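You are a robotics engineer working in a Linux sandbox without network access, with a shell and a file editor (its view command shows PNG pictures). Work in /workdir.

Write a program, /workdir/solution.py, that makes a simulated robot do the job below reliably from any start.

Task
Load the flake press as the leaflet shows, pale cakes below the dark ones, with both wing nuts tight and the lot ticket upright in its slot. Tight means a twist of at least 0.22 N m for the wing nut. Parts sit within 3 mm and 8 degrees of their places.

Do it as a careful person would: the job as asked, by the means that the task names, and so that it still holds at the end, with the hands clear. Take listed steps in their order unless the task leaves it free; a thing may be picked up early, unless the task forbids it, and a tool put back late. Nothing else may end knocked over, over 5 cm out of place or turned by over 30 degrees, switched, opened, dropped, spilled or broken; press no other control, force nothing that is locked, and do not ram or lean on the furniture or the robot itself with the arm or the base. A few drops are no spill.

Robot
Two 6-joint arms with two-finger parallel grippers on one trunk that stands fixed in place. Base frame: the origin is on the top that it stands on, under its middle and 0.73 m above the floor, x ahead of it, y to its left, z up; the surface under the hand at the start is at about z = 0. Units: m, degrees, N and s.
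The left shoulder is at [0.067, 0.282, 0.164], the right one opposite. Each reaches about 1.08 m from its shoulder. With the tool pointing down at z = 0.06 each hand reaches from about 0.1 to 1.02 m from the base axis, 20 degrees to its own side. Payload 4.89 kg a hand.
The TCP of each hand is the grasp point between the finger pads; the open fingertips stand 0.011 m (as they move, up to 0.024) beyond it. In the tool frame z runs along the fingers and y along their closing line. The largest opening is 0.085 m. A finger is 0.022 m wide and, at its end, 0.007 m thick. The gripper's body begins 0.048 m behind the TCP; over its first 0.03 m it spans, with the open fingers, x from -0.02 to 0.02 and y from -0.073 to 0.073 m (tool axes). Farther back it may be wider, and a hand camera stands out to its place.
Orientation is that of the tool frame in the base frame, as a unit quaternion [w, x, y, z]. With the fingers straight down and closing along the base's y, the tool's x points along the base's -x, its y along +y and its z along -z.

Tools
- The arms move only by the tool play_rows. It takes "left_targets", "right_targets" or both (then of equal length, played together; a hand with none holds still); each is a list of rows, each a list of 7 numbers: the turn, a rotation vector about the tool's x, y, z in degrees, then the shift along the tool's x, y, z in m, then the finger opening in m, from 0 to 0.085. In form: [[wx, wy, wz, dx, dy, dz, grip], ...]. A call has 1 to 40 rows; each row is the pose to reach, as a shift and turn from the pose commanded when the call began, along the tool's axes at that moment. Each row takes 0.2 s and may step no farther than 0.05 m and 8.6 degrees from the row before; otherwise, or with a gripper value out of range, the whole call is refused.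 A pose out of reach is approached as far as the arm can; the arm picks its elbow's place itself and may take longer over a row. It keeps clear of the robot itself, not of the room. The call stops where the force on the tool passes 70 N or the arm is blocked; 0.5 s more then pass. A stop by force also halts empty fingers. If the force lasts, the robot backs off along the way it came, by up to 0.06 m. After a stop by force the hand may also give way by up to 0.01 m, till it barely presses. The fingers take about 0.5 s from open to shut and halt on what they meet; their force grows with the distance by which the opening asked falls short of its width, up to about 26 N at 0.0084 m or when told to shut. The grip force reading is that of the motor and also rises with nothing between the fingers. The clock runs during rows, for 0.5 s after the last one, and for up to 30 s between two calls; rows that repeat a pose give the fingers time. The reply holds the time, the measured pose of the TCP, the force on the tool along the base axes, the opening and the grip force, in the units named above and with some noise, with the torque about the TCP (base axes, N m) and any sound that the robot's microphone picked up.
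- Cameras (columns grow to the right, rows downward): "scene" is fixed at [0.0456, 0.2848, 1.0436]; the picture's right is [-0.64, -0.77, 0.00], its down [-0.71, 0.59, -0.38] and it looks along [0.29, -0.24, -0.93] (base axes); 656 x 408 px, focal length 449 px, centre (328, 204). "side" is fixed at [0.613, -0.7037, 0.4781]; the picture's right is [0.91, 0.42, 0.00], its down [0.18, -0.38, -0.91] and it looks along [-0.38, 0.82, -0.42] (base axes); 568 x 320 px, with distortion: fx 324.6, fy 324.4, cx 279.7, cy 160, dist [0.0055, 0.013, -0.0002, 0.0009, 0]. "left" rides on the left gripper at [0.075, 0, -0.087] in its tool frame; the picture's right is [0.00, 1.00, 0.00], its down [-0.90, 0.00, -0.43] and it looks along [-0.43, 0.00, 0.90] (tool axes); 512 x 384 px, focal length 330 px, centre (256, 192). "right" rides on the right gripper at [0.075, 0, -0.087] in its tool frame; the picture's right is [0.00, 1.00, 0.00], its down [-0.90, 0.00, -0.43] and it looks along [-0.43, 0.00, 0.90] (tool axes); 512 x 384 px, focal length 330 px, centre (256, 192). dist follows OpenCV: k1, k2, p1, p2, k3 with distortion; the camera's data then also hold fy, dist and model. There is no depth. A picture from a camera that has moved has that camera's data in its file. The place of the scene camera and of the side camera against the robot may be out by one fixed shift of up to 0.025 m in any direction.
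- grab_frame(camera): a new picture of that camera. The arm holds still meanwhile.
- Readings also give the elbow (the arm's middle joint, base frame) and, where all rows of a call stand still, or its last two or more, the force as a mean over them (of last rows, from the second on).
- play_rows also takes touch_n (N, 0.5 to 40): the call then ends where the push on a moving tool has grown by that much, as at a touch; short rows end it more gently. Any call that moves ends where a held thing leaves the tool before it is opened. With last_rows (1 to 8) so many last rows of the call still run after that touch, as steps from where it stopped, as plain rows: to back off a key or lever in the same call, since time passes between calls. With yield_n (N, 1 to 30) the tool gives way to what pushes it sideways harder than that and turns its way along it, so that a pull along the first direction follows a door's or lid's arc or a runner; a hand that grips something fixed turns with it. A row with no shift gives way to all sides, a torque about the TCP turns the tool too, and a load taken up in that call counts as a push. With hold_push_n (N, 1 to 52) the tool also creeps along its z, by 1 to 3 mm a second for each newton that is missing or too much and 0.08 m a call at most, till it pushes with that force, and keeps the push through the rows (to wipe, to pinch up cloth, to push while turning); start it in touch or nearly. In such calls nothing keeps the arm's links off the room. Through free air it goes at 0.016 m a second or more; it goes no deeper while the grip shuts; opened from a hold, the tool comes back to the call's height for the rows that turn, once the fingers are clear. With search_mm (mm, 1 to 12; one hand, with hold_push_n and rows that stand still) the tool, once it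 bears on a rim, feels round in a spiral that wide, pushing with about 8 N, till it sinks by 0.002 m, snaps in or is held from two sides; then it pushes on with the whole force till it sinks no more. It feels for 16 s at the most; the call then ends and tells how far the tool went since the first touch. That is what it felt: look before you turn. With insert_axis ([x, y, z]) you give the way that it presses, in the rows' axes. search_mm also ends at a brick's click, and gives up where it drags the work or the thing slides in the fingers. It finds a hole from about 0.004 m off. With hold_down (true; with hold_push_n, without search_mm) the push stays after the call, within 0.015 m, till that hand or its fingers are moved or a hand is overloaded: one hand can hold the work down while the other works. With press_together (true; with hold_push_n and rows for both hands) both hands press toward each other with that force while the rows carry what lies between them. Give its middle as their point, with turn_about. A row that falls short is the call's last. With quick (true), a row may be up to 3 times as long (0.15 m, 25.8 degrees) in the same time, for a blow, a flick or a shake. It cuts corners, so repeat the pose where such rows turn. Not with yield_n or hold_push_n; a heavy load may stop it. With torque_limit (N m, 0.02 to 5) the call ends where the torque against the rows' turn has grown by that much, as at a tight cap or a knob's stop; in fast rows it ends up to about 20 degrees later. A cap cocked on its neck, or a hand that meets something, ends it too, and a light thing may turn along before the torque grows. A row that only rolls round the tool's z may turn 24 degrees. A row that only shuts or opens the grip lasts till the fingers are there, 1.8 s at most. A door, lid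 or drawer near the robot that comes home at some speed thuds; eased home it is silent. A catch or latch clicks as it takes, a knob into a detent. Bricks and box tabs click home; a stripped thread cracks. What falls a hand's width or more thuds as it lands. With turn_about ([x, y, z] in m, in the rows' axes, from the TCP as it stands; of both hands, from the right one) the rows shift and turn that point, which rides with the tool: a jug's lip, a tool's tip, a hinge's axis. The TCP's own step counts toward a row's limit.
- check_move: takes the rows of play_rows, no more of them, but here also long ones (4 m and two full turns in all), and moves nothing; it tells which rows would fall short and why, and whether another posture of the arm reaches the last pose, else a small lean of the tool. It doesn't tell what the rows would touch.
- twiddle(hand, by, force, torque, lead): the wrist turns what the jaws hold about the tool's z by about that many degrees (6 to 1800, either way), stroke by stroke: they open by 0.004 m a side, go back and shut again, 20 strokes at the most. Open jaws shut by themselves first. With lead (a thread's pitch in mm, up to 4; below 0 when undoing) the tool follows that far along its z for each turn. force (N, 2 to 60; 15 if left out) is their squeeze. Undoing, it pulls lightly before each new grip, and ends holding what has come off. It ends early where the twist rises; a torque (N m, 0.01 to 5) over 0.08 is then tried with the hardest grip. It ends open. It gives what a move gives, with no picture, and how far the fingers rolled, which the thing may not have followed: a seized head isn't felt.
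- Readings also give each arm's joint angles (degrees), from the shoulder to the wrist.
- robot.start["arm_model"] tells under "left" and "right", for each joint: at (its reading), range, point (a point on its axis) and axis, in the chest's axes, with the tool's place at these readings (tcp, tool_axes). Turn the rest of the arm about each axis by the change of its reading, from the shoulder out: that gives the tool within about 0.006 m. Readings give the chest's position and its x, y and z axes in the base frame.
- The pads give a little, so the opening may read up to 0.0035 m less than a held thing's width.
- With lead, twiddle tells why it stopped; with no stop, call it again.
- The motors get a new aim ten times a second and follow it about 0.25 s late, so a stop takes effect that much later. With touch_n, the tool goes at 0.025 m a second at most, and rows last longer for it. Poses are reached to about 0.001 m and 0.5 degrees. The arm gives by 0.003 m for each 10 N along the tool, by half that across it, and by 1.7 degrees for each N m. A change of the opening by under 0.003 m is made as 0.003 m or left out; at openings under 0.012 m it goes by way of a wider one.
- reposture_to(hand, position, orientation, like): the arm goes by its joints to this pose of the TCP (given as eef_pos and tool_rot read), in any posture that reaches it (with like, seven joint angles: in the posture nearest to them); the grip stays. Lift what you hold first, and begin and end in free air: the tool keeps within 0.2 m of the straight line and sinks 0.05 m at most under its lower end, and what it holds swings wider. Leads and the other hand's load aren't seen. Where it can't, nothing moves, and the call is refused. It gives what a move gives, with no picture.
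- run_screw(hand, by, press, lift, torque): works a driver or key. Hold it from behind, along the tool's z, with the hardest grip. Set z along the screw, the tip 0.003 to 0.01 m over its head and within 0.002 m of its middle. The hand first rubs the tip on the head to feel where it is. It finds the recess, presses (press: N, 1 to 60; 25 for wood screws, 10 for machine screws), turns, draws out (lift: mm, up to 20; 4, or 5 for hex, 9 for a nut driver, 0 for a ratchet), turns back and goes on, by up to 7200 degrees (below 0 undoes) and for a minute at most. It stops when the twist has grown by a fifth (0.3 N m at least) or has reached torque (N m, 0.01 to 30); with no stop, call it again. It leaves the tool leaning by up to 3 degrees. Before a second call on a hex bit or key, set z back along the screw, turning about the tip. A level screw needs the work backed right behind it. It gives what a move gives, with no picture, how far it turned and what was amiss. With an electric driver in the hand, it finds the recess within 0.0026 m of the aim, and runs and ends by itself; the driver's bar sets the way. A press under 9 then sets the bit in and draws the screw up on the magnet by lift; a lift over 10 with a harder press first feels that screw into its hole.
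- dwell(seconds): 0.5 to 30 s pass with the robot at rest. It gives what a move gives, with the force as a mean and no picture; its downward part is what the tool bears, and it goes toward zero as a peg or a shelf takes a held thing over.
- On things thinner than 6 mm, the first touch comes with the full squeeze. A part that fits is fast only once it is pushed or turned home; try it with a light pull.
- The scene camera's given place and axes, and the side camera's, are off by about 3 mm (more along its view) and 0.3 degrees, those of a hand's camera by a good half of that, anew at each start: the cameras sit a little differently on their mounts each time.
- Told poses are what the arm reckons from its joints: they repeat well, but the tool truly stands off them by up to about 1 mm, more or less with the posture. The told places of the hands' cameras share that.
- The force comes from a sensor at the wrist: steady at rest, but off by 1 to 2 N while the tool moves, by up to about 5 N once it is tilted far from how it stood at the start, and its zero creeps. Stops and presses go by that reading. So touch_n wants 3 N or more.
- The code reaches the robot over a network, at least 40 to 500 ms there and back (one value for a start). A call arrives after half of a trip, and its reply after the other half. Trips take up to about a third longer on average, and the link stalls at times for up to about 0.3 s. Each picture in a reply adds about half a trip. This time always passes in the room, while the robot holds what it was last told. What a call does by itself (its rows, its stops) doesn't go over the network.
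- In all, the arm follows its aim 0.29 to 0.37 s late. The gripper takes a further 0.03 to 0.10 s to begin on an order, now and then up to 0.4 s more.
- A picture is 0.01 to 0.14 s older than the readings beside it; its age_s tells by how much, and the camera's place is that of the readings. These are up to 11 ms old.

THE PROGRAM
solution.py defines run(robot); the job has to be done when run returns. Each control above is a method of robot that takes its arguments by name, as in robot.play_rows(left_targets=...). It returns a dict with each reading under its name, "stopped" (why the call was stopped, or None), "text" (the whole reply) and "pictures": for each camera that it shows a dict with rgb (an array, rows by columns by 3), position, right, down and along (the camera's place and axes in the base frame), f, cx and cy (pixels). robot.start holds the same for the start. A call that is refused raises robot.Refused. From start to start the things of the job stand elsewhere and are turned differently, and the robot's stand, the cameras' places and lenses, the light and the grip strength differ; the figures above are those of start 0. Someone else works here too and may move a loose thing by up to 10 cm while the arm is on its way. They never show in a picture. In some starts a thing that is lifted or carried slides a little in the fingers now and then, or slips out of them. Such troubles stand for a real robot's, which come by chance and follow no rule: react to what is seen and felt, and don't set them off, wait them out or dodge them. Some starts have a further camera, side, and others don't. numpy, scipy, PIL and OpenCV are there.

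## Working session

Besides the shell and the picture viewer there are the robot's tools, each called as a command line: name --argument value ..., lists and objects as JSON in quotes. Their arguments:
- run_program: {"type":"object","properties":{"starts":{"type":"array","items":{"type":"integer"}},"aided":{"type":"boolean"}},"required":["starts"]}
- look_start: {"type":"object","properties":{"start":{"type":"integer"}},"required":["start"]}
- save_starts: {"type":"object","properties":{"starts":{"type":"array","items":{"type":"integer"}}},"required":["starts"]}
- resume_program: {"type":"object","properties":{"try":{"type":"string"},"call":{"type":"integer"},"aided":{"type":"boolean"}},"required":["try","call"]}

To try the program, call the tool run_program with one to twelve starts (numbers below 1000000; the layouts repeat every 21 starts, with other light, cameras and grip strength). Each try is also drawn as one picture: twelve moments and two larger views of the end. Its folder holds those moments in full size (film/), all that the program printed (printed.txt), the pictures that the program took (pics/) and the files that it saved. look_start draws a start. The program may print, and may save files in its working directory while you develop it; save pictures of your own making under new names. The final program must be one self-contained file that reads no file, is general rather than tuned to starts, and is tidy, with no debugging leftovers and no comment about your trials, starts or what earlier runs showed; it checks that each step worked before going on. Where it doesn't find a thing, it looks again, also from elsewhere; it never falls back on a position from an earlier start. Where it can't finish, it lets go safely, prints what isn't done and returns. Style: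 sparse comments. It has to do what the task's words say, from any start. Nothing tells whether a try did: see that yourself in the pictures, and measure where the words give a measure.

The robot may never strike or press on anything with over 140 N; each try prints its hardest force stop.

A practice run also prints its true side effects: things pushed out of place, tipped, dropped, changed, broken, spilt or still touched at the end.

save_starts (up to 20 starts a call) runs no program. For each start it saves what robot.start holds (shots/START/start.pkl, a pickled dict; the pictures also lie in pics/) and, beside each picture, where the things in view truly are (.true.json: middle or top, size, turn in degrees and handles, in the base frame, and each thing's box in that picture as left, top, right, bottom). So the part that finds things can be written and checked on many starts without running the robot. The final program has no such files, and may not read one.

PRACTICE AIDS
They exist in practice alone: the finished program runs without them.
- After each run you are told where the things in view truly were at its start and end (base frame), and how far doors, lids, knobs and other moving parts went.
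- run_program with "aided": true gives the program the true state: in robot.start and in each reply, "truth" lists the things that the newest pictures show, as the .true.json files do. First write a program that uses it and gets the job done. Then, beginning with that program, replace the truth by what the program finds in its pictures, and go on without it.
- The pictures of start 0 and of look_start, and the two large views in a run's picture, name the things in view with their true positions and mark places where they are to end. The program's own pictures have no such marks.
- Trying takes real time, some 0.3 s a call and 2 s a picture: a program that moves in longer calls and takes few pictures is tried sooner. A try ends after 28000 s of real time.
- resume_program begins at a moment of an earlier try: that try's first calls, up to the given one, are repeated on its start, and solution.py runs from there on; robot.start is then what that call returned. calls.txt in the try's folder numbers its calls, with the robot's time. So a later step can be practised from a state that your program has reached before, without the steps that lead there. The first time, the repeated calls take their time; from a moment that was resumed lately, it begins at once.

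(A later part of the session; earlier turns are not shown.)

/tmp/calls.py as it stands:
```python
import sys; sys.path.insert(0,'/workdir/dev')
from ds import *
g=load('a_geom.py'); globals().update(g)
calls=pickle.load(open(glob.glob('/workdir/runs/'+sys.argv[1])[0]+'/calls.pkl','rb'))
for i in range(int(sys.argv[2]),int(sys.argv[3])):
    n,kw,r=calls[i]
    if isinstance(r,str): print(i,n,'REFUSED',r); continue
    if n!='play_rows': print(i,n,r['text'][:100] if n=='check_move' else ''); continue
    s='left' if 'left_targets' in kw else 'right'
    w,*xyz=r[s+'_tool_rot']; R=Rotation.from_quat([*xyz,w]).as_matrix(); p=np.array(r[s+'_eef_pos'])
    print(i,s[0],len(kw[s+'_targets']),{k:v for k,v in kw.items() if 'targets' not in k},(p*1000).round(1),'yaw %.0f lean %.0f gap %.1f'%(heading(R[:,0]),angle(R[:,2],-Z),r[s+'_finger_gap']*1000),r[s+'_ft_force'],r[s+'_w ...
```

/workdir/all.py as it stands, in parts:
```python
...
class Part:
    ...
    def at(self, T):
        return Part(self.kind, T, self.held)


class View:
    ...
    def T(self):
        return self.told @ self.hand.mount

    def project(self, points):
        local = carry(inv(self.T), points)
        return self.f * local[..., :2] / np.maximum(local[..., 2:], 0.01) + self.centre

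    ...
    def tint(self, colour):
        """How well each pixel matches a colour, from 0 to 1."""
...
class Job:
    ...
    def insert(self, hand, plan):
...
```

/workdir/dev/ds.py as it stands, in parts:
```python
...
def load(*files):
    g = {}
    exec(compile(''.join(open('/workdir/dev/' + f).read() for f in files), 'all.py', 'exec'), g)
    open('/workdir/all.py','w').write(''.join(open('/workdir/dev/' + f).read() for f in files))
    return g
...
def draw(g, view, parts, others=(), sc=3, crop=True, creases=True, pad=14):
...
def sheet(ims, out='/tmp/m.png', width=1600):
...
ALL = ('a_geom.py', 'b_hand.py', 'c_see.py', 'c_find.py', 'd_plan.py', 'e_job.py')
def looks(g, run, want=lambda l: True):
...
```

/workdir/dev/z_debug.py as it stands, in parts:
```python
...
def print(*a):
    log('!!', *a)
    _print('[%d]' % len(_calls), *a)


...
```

```bash
cd /workdir/runs; echo 109; /tmp/lg 021_start109 170 215 | grep -v "press check"; echo 112;  /tmp/lg 021_start112 425 625 150| grep -v "press check\|\] press\|==\|survey";  echo ...; /tmp/lg 021_start112 860 1000 170| grep -v "press check\|\] press\|=="; echo 114;  /tmp/lg 021_start114 525 610 150| grep -v "press check\|\] press\|==\|survey"
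```

```text
109
[170]   TRUE hold parting plate [2.1, -1.1, 1.3] tilt 17
[170]   hold [0.0, 15.2, -0.2] [1.0, -0.1, 3.6] 0.766 16.73
[170] == parting plate parting plate
[173]   TRUE hold parting plate [0.5, -1.6, -2.0] tilt 2
[173]   hold [-0.1, -16.2, 0.1] [-1.2, 0.2, -4.0] 0.5074 18.24
[173] == parting plate parting plate
[173]   staging 0 <[311.3, -84.4, 22.5] yaw -0.2 tilt 0.0> <[312.8, -85.3, 37.0] yaw 179.8 tilt 162.4>
[176]   TRUE hold parting plate [2.8, -0.8, 2.4] tilt 18
[176]   hold [0.0, 16.3, -0.1] [1.5, -0.4, 4.0] 0.7826 19.01
[176] == parting plate parting plate
[179]   TRUE hold parting plate [1.0, -1.3, -2.0] tilt 2
[179]   hold [-0.1, -15.7, 0.1] [-1.5, 0.4, -3.4] 0.4753 17.6
[179] == parting plate parting plate
[179]   staging 0 <[311.3, -84.4, 22.5] yaw -0.2 tilt 0.0> <[312.8, -85.2, 37.5] yaw 179.9 tilt 162.9>
[182]   TRUE hold parting plate [2.6, -0.9, 1.2] tilt 17
[182]   hold [0.1, 16.0, -0.1] [1.4, -0.4, 3.3] 0.8247 17.35
[182] == parting plate parting plate
[185]   TRUE hold parting plate [0.7, -1.0, -2.2] tilt 1
[185]   hold [-0.1, -16.5, 0.1] [-1.9, -0.0, -1.9] 0.4656 15.9
[185] == parting plate parting plate
[185]   staging 0 <[311.3, -84.4, 22.5] yaw -0.2 tilt 0.0> <[312.8, -84.8, 38.9] yaw 179.8 tilt 162.4>
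[188]   TRUE hold parting plate [3.3, -0.4, -0.3] tilt 18
[188]   hold [0.0, 16.4, -0.1] [1.8, -0.0, 2.0] 0.8074 15.8
[188] == parting plate parting plate
[191]   TRUE hold parting plate [0.8, -0.7, -2.3] tilt 1
[191]   hold [-0.1, -15.6, 0.1] [-1.2, 0.3, -3.1] 0.4911 16.38
[191] == parting plate parting plate
[191]   staging 0 <[311.3, -84.4, 22.5] yaw -0.2 tilt 0.0> <[312.9, -85.1, 37.7] yaw 179.8 tilt 163.2>
[194]   TRUE hold parting plate [2.1, -0.7, 1.5] tilt 17
[194]   hold [0.1, 15.5, -0.1] [1.1, -0.4, 3.1] 0.8107 16.13
[194] == parting plate parting plate
[197]   TRUE hold parting plate [1.4, -1.2, -2.1] tilt 1
[197]   hold [-0.0, -15.7, 0.1] [-1.5, -0.1, -2.6] 0.4458 15.91
[197] == parting plate parting plate
[197]   staging 0 <[311.3, -84.4, 22.5] yaw -0.2 tilt 0.0> <[312.7, -84.6, 38.4] yaw 179.8 tilt 163.1>
[200]   TRUE hold parting plate [2.6, -0.8, -0.2] tilt 17
[200]   hold [0.0, 15.5, -0.1] [1.6, -0.1, 2.4] 0.7732 15.64
[200] == parting plate parting plate
[203]   TRUE hold parting plate [1.0, -0.9, -2.3] tilt 1
[203]   hold [-0.0, -15.0, 0.1] [-0.9, -0.5, -3.5] 0.4852 16.28
[203] == parting plate parting plate
[203]   staging 0 <[311.3, -84.4, 22.5] yaw -0.2 tilt 0.0> <[312.9, -84.1, 37.1] yaw 179.8 tilt 163.6>
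[206]   TRUE hold parting plate [2.1, -0.3, 1.5] tilt 16
[206]   hold [-0.0, 15.1, -0.2] [0.9, 0.6, 4.0] 0.7777 17.23
[206] == parting plate parting plate
[209]   TRUE hold parting plate [1.1, -0.6, -2.3] tilt 2
[209]   hold [-0.1, -16.3, 0.1] [-1.3, 0.3, -3.7] 0.5076 17.87
[209] == parting plate parting plate
[209]   staging 0 <[311.3, -84.4, 22.5] yaw -0.2 tilt 0.0> <[312.9, -84.9, 37.5] yaw 179.6 tilt 162.4>
[212]   TRUE hold parting plate [2.6, -0.5, 1.7] tilt 17
[212]   hold [0.1, 16.4, -0.2] [1.3, -0.1, 3.3] 0.7771 17.35
[212] == parting plate parting plate
[215]   TRUE hold parting plate [1.4, -1.0, -2.9] tilt 1
[215]   hold [-0.1, -14.1, 0.2] [-0.6, 0.4, -4.3] 0.4688 16.83
[215] == parting plate parting plate
[215]   staging 0 <[311.3, -84.4, 22.5] yaw -0.2 tilt 0.0> <[312.6, -85.2, 36.4] yaw 179.7 tilt 164.7>
112
[436]   inspect 3 <[253.7, -241.1, 21.5] yaw 91.1 tilt 0.0> 0.7888
[436]   grasp 55.73 <[253.4, -226.6, 38.1] yaw -88.9 tilt 139.0> 0.018
[439]   pre-grasp [-0.4, 0.2, 0.0] 0.1295 0.6627
[441]   gripped 0.004 20.2 [-0.0, 0.0, 1.4]
[441] !! Setback: the fingers missed the wing nut.
[487]   inspect 3 <[253.9, -250.3, 21.5] yaw 91.3 tilt 0.0> 0.7961
[487]   grasp 77.21 <[253.5, -231.6, 43.1] yaw -88.7 tilt 139.0> 0.018
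[490]   pre-grasp [-0.4, 0.4, -0.0] 0.0806 0.7076
[492]   gripped 0.004 20.6 [-0.2, 0.3, 0.3]
[492] !! Setback: the fingers missed the wing nut.
[550]   inspect 3 <[253.7, -250.5, 21.5] yaw 91.3 tilt 0.0> 0.7952
[550]   grasp 71.2 <[253.2, -232.2, 38.0] yaw -88.7 tilt 132.0> 0.018
[553]   pre-grasp [-0.8, 0.8, -0.0] 0.09476 0.5426
[555]   gripped 0.004 20.6 [-0.0, 0.3, 0.6]
[555] !! Setback: the fingers missed the wing nut.
[613]   inspect 3 <[253.8, -262.4, 21.5] yaw 91.6 tilt 0.0> 0.8077
[613]   grasp 1.831 <[253.8, -262.4, 36.9] yaw -88.4 tilt 180.0> 0.018
[616]   pre-grasp [-0.4, -0.1, 0.0] 0.3062 0.7725
[618]   gripped 0.0182 23.9 [0.3, -0.1, -0.4]
[622]   TRUE hold wing nut [0.7, 0.0, -0.2] tilt 1
[622]   hold [0.0, -1.4, -0.0] [0.1, -0.4, 0.5] 0.7126 2.063
[625]   lowered 1 3.103 [0.5, -0.2, 0.3] [0.3, -0.7]
...
[876]   inspect 3 <[314.4, -234.2, 36.0] yaw -0.2 tilt 0.0> 0.7946
[876]   grasp 0.1122 <[314.4, -234.2, 75.4] yaw 179.8 tilt 180.0> 0.004
[879]   pre-grasp [0.3, 0.1, 0.0] 0.08198 0.7167
[881]   gripped 0.004 20.1 [0.1, 0.5, -0.3]
[884]   STOP stopped in row 5 (right hand): the held thing left the tool; the commanded pose is now the measured one
[884] !! Setback: the lot ticket has slipped out of the fingers.
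[910]   seated? lot ticket 0 [-0.7, -0.7, -0.8] 2.674 0
[910] survey ((lot ticket <[364.3, -225.7, 18.5] yaw 90.5 tilt 88.9> 0.5785))
[930]   inspect 3 <[354.3, -219.5, 33.2] yaw -178.9 tilt 9.6> 0.5401
[930]   grasp 2.981 <[360.9, -219.6, 72.0] yaw -178.9 tilt 170.4> 0.004
[933]   pre-grasp [-2.1, 0.2, 0.0] 0.5324 0.7586
[935]   gripped 0 19.6 [0.0, -0.5, 0.2]
[935] !! Setback: the fingers missed the lot ticket.
[973]   seated? lot ticket 0 [-2.1, 1.0, -0.6] 4.236 0
[973] survey ((lot ticket <[363.8, -225.0, 19.9] yaw 86.3 tilt 85.8> 0.5017))
[993]   inspect 3 <[354.1, -219.6, 32.4] yaw -178.6 tilt 9.8> 0.5301
[993]   grasp 3.027 <[360.8, -219.5, 71.2] yaw -178.6 tilt 170.2> 0.004
[996]   pre-grasp [-2.2, 0.4, 0.0] 0.01821 0.7194
[998]   gripped 0 19.1 [0.4, 0.1, -0.0]
[998] !! Setback: the fingers missed the lot ticket.
114
[536]   inspect 3 <[180.3, -172.0, 8.9] yaw -92.0 tilt 90.5> 0.875
[536]   grasp 0.3773 <[174.5, -171.8, 23.7] yaw 178.2 tilt 180.0> 0.03875
[539]   pre-grasp [0.1, -0.2, -0.0] 0.4691 0.8377
[541]   gripped 0.0176 40.3 [0.1, 0.4, 0.7]
[541] !! Setback: the fingers missed the wing nut.
[587]   inspect 3 <[189.6, -172.1, 14.3] yaw 19.1 tilt 46.1> 0.8443
[587]   grasp 10.22 <[179.0, -172.2, 26.2] yaw -179.6 tilt 175.0> 0.01799
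[590]   pre-grasp [0.3, 0.0, 0.0] 0.4636 0.7822
[592]   gripped 0.0176 42.6 [-0.2, -0.1, -0.2]
[593]   staging 10.21 <[254.0, -129.0, 21.5] yaw 13.3 tilt 0.0> <[254.9, -129.0, 37.4] yaw -180.0 tilt 128.9>
[596]   TRUE hold wing nut [0.6, -0.0, 0.0] tilt 1
[596]   hold [-0.2, 2.8, -0.0] [-0.4, 0.1, -0.7] 0.6171 3.125
[598]   down [0.5, 0.1, -0.7]
[609]   inspect 3 <[254.6, -128.8, 21.5] yaw 12.8 tilt 0.0> 0.8176
[609]   grasp 1.19 <[254.6, -128.8, 36.9] yaw -167.2 tilt 180.0> 0.018
```

```bash
cd /workdir/dev; /tmp/lg 021_start109 140 168 | grep -v "press check"; cat > /tmp/t11.py <<'E'
import sys; sys.path.insert(0,'/workdir/dev')
from ds import *
g=load(*ALL); globals().update(g)
ims=[]
for l,v in looks(g,'021_start109',lambda l:l['tag'] in('deliver','set_down') and l['load'][0]=='parting plate' and l['call']<172):
    h=v.hand; p=h.load.at(h.T@h.load.T)
    im=draw(g,v,[p],sc=2,pad=40); ims.append(im)
    if l['call']>160:
        t=v.tint('white'); v.raw=np.dstack([t*255]*3).astype(np.uint8); ims.append(draw(g,v,[p],sc=2,pad=40))
sheet(ims,width=1400)
E
python3 /tmp/t11.py
```

```text
[140]   TRUE hold parting plate [1.5, 0.3, 0.8] tilt 11
[140]   hold [-0.3, 9.9, -0.0] [1.1, 0.9, 2.3] 0.7857 11.93
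[140] == parting plate parting plate
[143]   TRUE hold parting plate [1.0, -0.6, -1.2] tilt 1
[143]   hold [-0.0, -15.6, 0.1] [-1.5, -0.5, -2.9] 0.4665 16.66
[143] == parting plate parting plate
[143]   staging 0 <[311.3, -84.4, 22.5] yaw -0.2 tilt 0.0> <[312.7, -84.3, 37.6] yaw -179.8 tilt 163.3>
[146]   TRUE hold parting plate [2.3, 0.2, 1.3] tilt 17
[146]   hold [-0.2, 15.5, -0.1] [1.6, 0.5, 3.0] 0.8291 16.92
[146] == parting plate parting plate
[149]   TRUE hold parting plate [0.8, -0.9, -1.5] tilt 1
[149]   hold [-0.0, -14.9, 0.1] [-1.9, -0.4, -2.4] 0.4485 16.09
[149] == parting plate parting plate
[149]   staging 0 <[311.3, -84.4, 22.5] yaw -0.2 tilt 0.0> <[312.4, -84.4, 38.2] yaw -179.8 tilt 163.9>
[152]   TRUE hold parting plate [3.2, 0.1, 0.4] tilt 16
[152]   hold [-0.1, 14.6, -0.1] [1.6, 0.2, 2.8] 0.7592 16.04
[152] == parting plate parting plate
[155]   TRUE hold parting plate [0.7, -0.3, -1.8] tilt 2
[155]   hold [-0.0, -17.1, 0.1] [-0.5, -0.5, -4.8] 0.4672 19.06
[155] == parting plate parting plate
[155]   staging 0 <[311.3, -84.4, 22.5] yaw -0.2 tilt 0.0> <[313.4, -84.0, 35.9] yaw -179.9 tilt 161.5>
[158]   TRUE hold parting plate [1.7, 0.2, 2.0] tilt 18
[158]   hold [-0.1, 17.2, -0.2] [0.7, 0.7, 4.5] 0.7974 19.1
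[158] == parting plate parting plate
[161]   TRUE hold parting plate [1.0, -0.5, -1.6] tilt 2
[161]   hold [-0.1, -17.2, 0.0] [-2.0, 0.2, -2.8] 0.4705 17.91
[161] == parting plate parting plate
[161]   staging 0 <[311.3, -84.4, 22.5] yaw -0.2 tilt 0.0> <[312.8, -84.9, 38.0] yaw 179.9 tilt 161.5>
[164]   TRUE hold parting plate [3.2, -0.9, 1.0] tilt 18
[164]   hold [0.0, 17.2, -0.1] [1.6, -0.1, 2.9] 0.7861 17.64
[164] == parting plate parting plate
[167]   TRUE hold parting plate [0.7, -0.7, -2.2] tilt 1
[167]   hold [-0.1, -15.3, 0.0] [-0.9, 0.4, -3.5] 0.4892 16.47
[167] == parting plate parting plate
[167]   staging 0 <[311.3, -84.4, 22.5] yaw -0.2 tilt 0.0> <[312.8, -85.2, 37.3] yaw 179.9 tilt 163.3>
```

View /tmp/m.png

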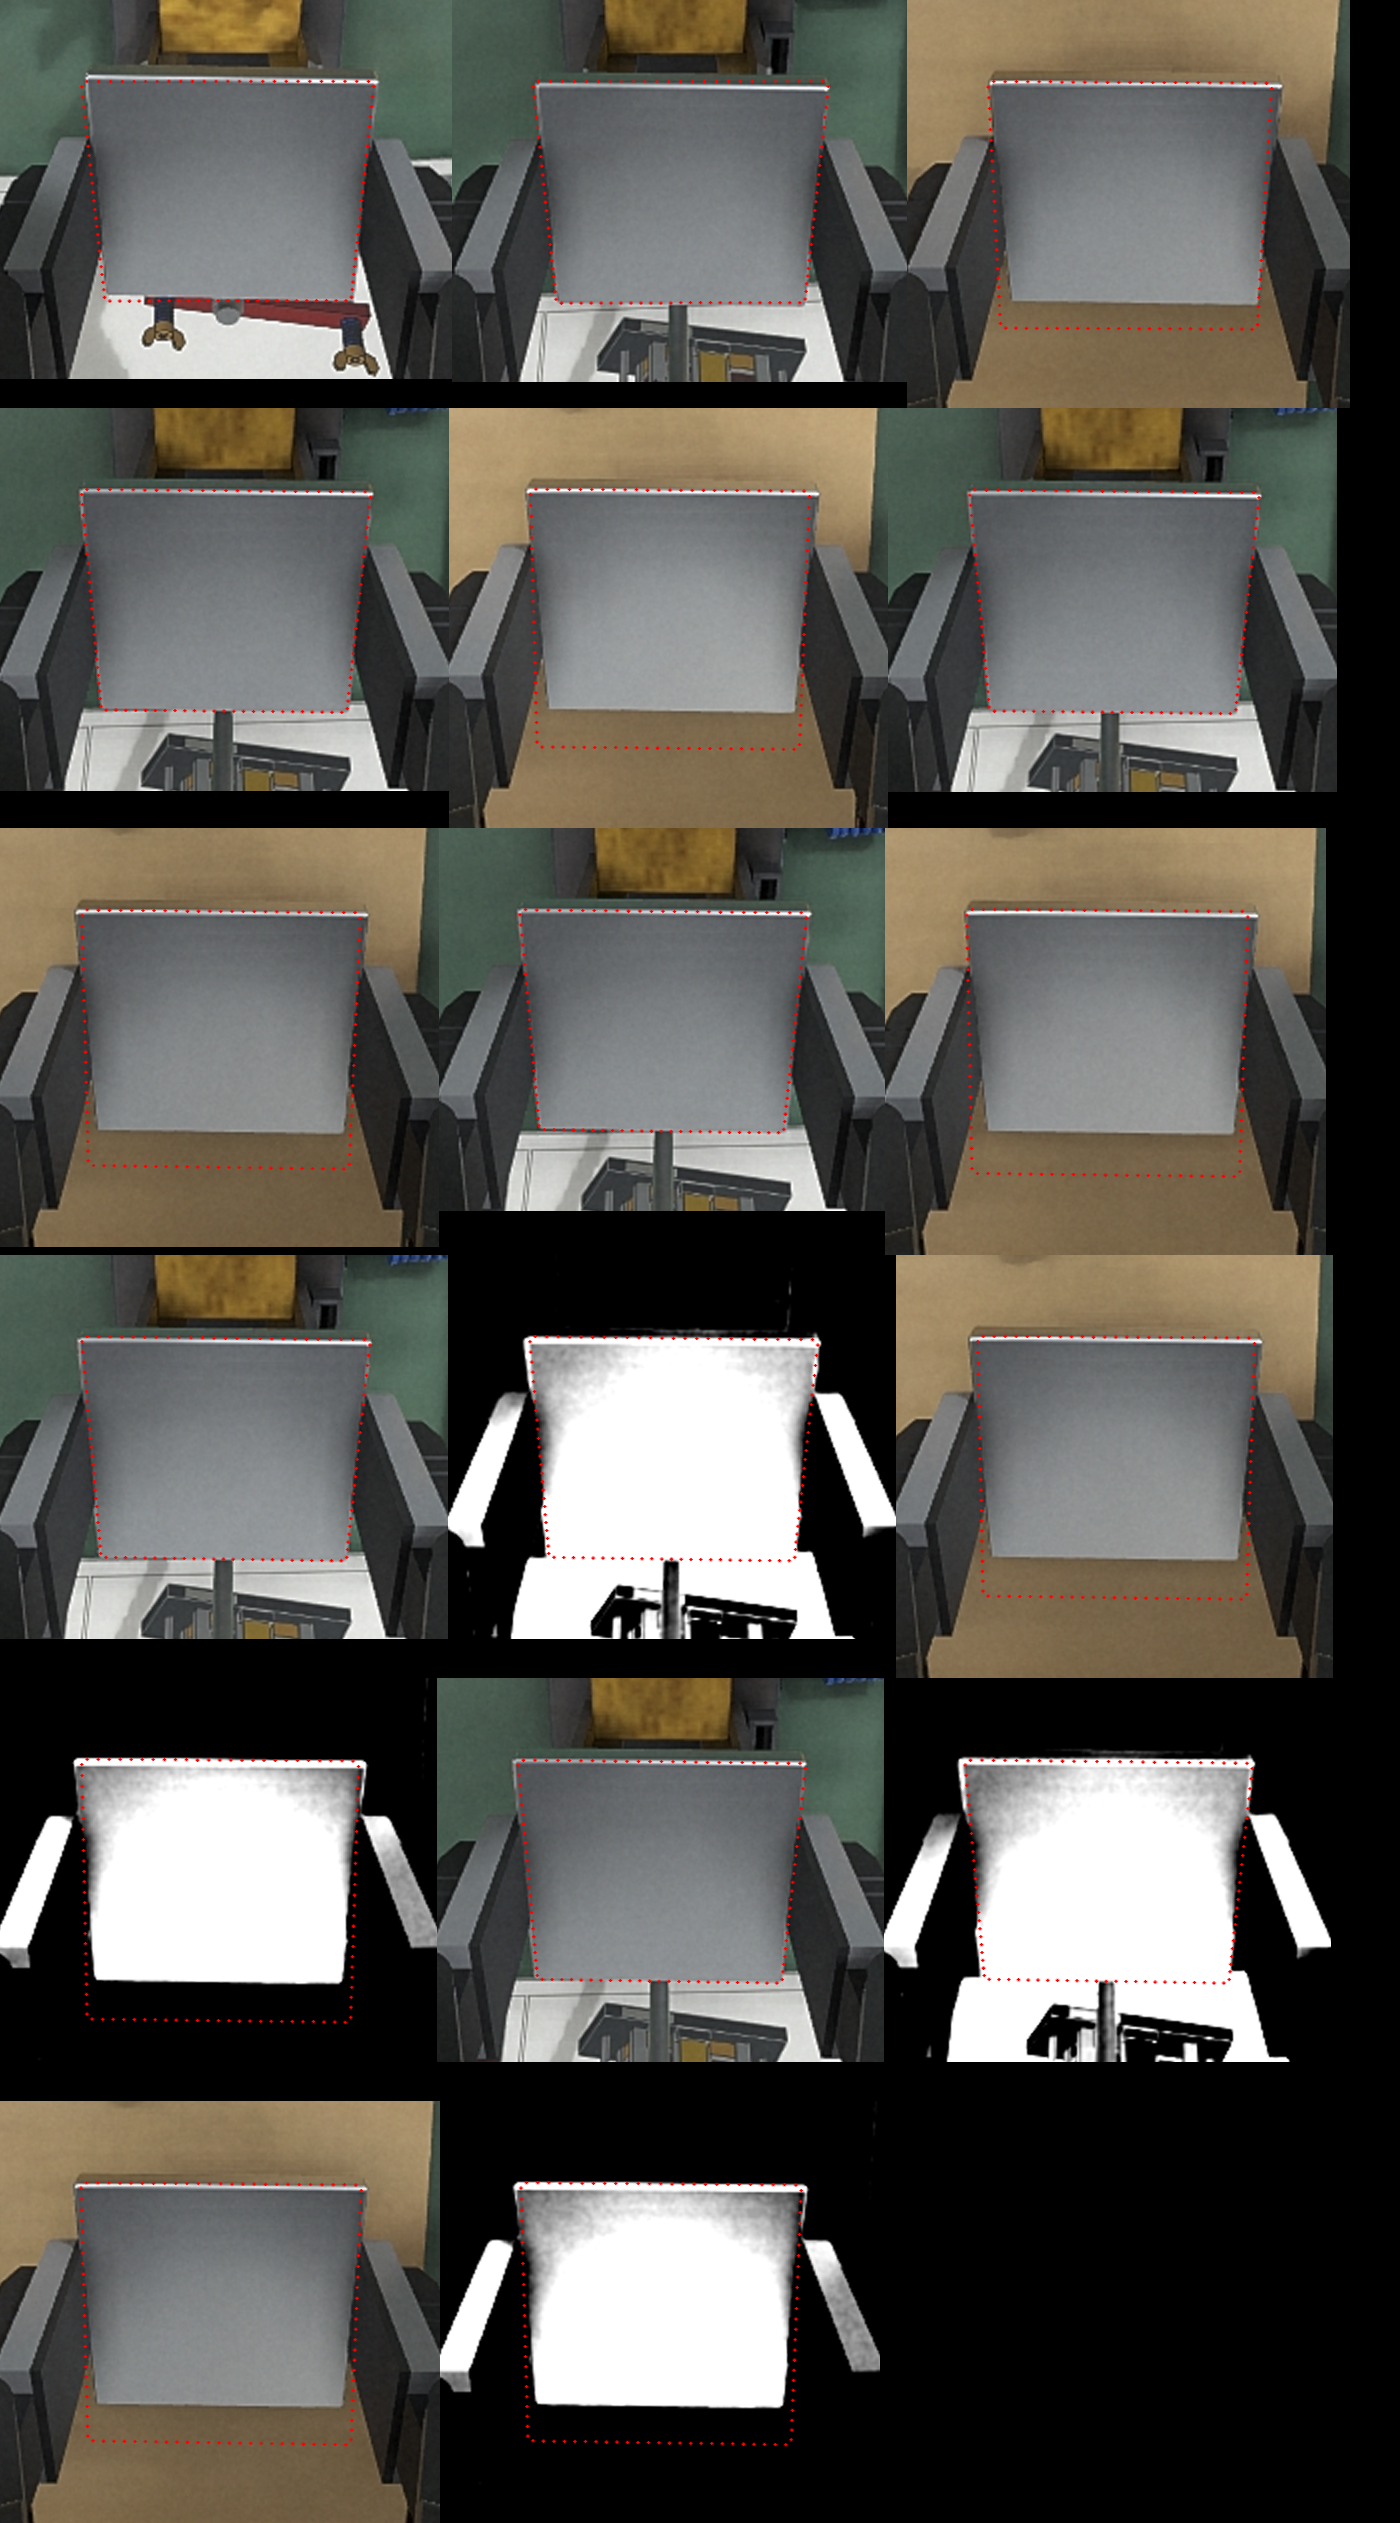

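```bash
cd /workdir/dev; cat > /tmp/t11.py <<'E'
import sys; sys.path.insert(0,'/workdir/dev')
from ds import *
g=load(*ALL); globals().update(g)
ims=[]
for l,v in looks(g,'021_start112',lambda l:l['tag'] in('inspect','fetch') and 865<l['call']<935):
    c=v.project(l['part'][1][:3,3]).astype(int); 
    a=(c-70).clip(0); im=v.raw[a[1]:a[1]+140,a[0]:a[0]+140,::-1]
    ims.append(cv2.resize(im,None,fx=2.5,fy=2.5,interpolation=cv2.INTER_CUBIC))
sheet(ims,width=1400)
calls=pickle.load(open('/workdir/runs/021_start112/calls.pkl','rb'))
for i in (875,895,929,1000,1130,1230,1260):
    r=calls[i][2]
    print(i,[(t['centre'],t['yaw'],t['tilt'],t['foot_top_z']) for t in r['truth'] if t['name']=='lot ticket'])
E
python3 /tmp/t11.py; python3 /tmp/calls.py 021_start112 880 886
```

```text
875 [([0.315, -0.235, 0.036], -180.0, 0, [0.011, 0.061])]
895 [([0.365, -0.22, 0.026], 92.0, 90, [0.011, 0.041])]
929 [([0.365, -0.22, 0.026], 92.0, 90, [0.011, 0.041])]
1000 [([0.365, -0.22, 0.026], 92.0, 90, [0.011, 0.041])]
1130 [([0.365, -0.22, 0.026], 92.0, 90, [0.011, 0.041])]
1230 [([0.194, 0.151, 0.015], 0.0, 90, [0.0, 0.03])]
1260 [([0.194, 0.151, 0.015], 0.0, 90, [0.0, 0.03])]
880 r 2 {} [ 314.5 -233.7   75.1] yaw 180 lean 0 gap 4.0 [0.8, 0.4, 0.2] [-0.11, 0.12, 0.01] 
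881 r 3 {} [ 314.1 -234.   105.1] yaw 180 lean 0 gap 4.0 [0.5, 0.7, -1.0] [-0.09, 0.06, -0.06] 
882 check_move every row is in reach
883 r 12 {} [ 323.1 -139.3  142.1] yaw -173 lean 0 gap 0.0 [0.3, 0.5, -0.1] [-0.04, 0.02, -0.02] stopped in row 5 (right hand): the held thing left the tool; the commanded pose is now the
884 r 2 {} [ 323.2 -139.5  142. ] yaw -173 lean 0 gap 7.9 [0.5, 0.6, -0.7] [-0.07, 0.06, -0.03] 
885 r 3 {} [ 323.4 -139.3  182. ] yaw -173 lean 0 gap 7.9 [0.7, -0.4, -0.6] [0.07, 0.13, -0.03] 
```

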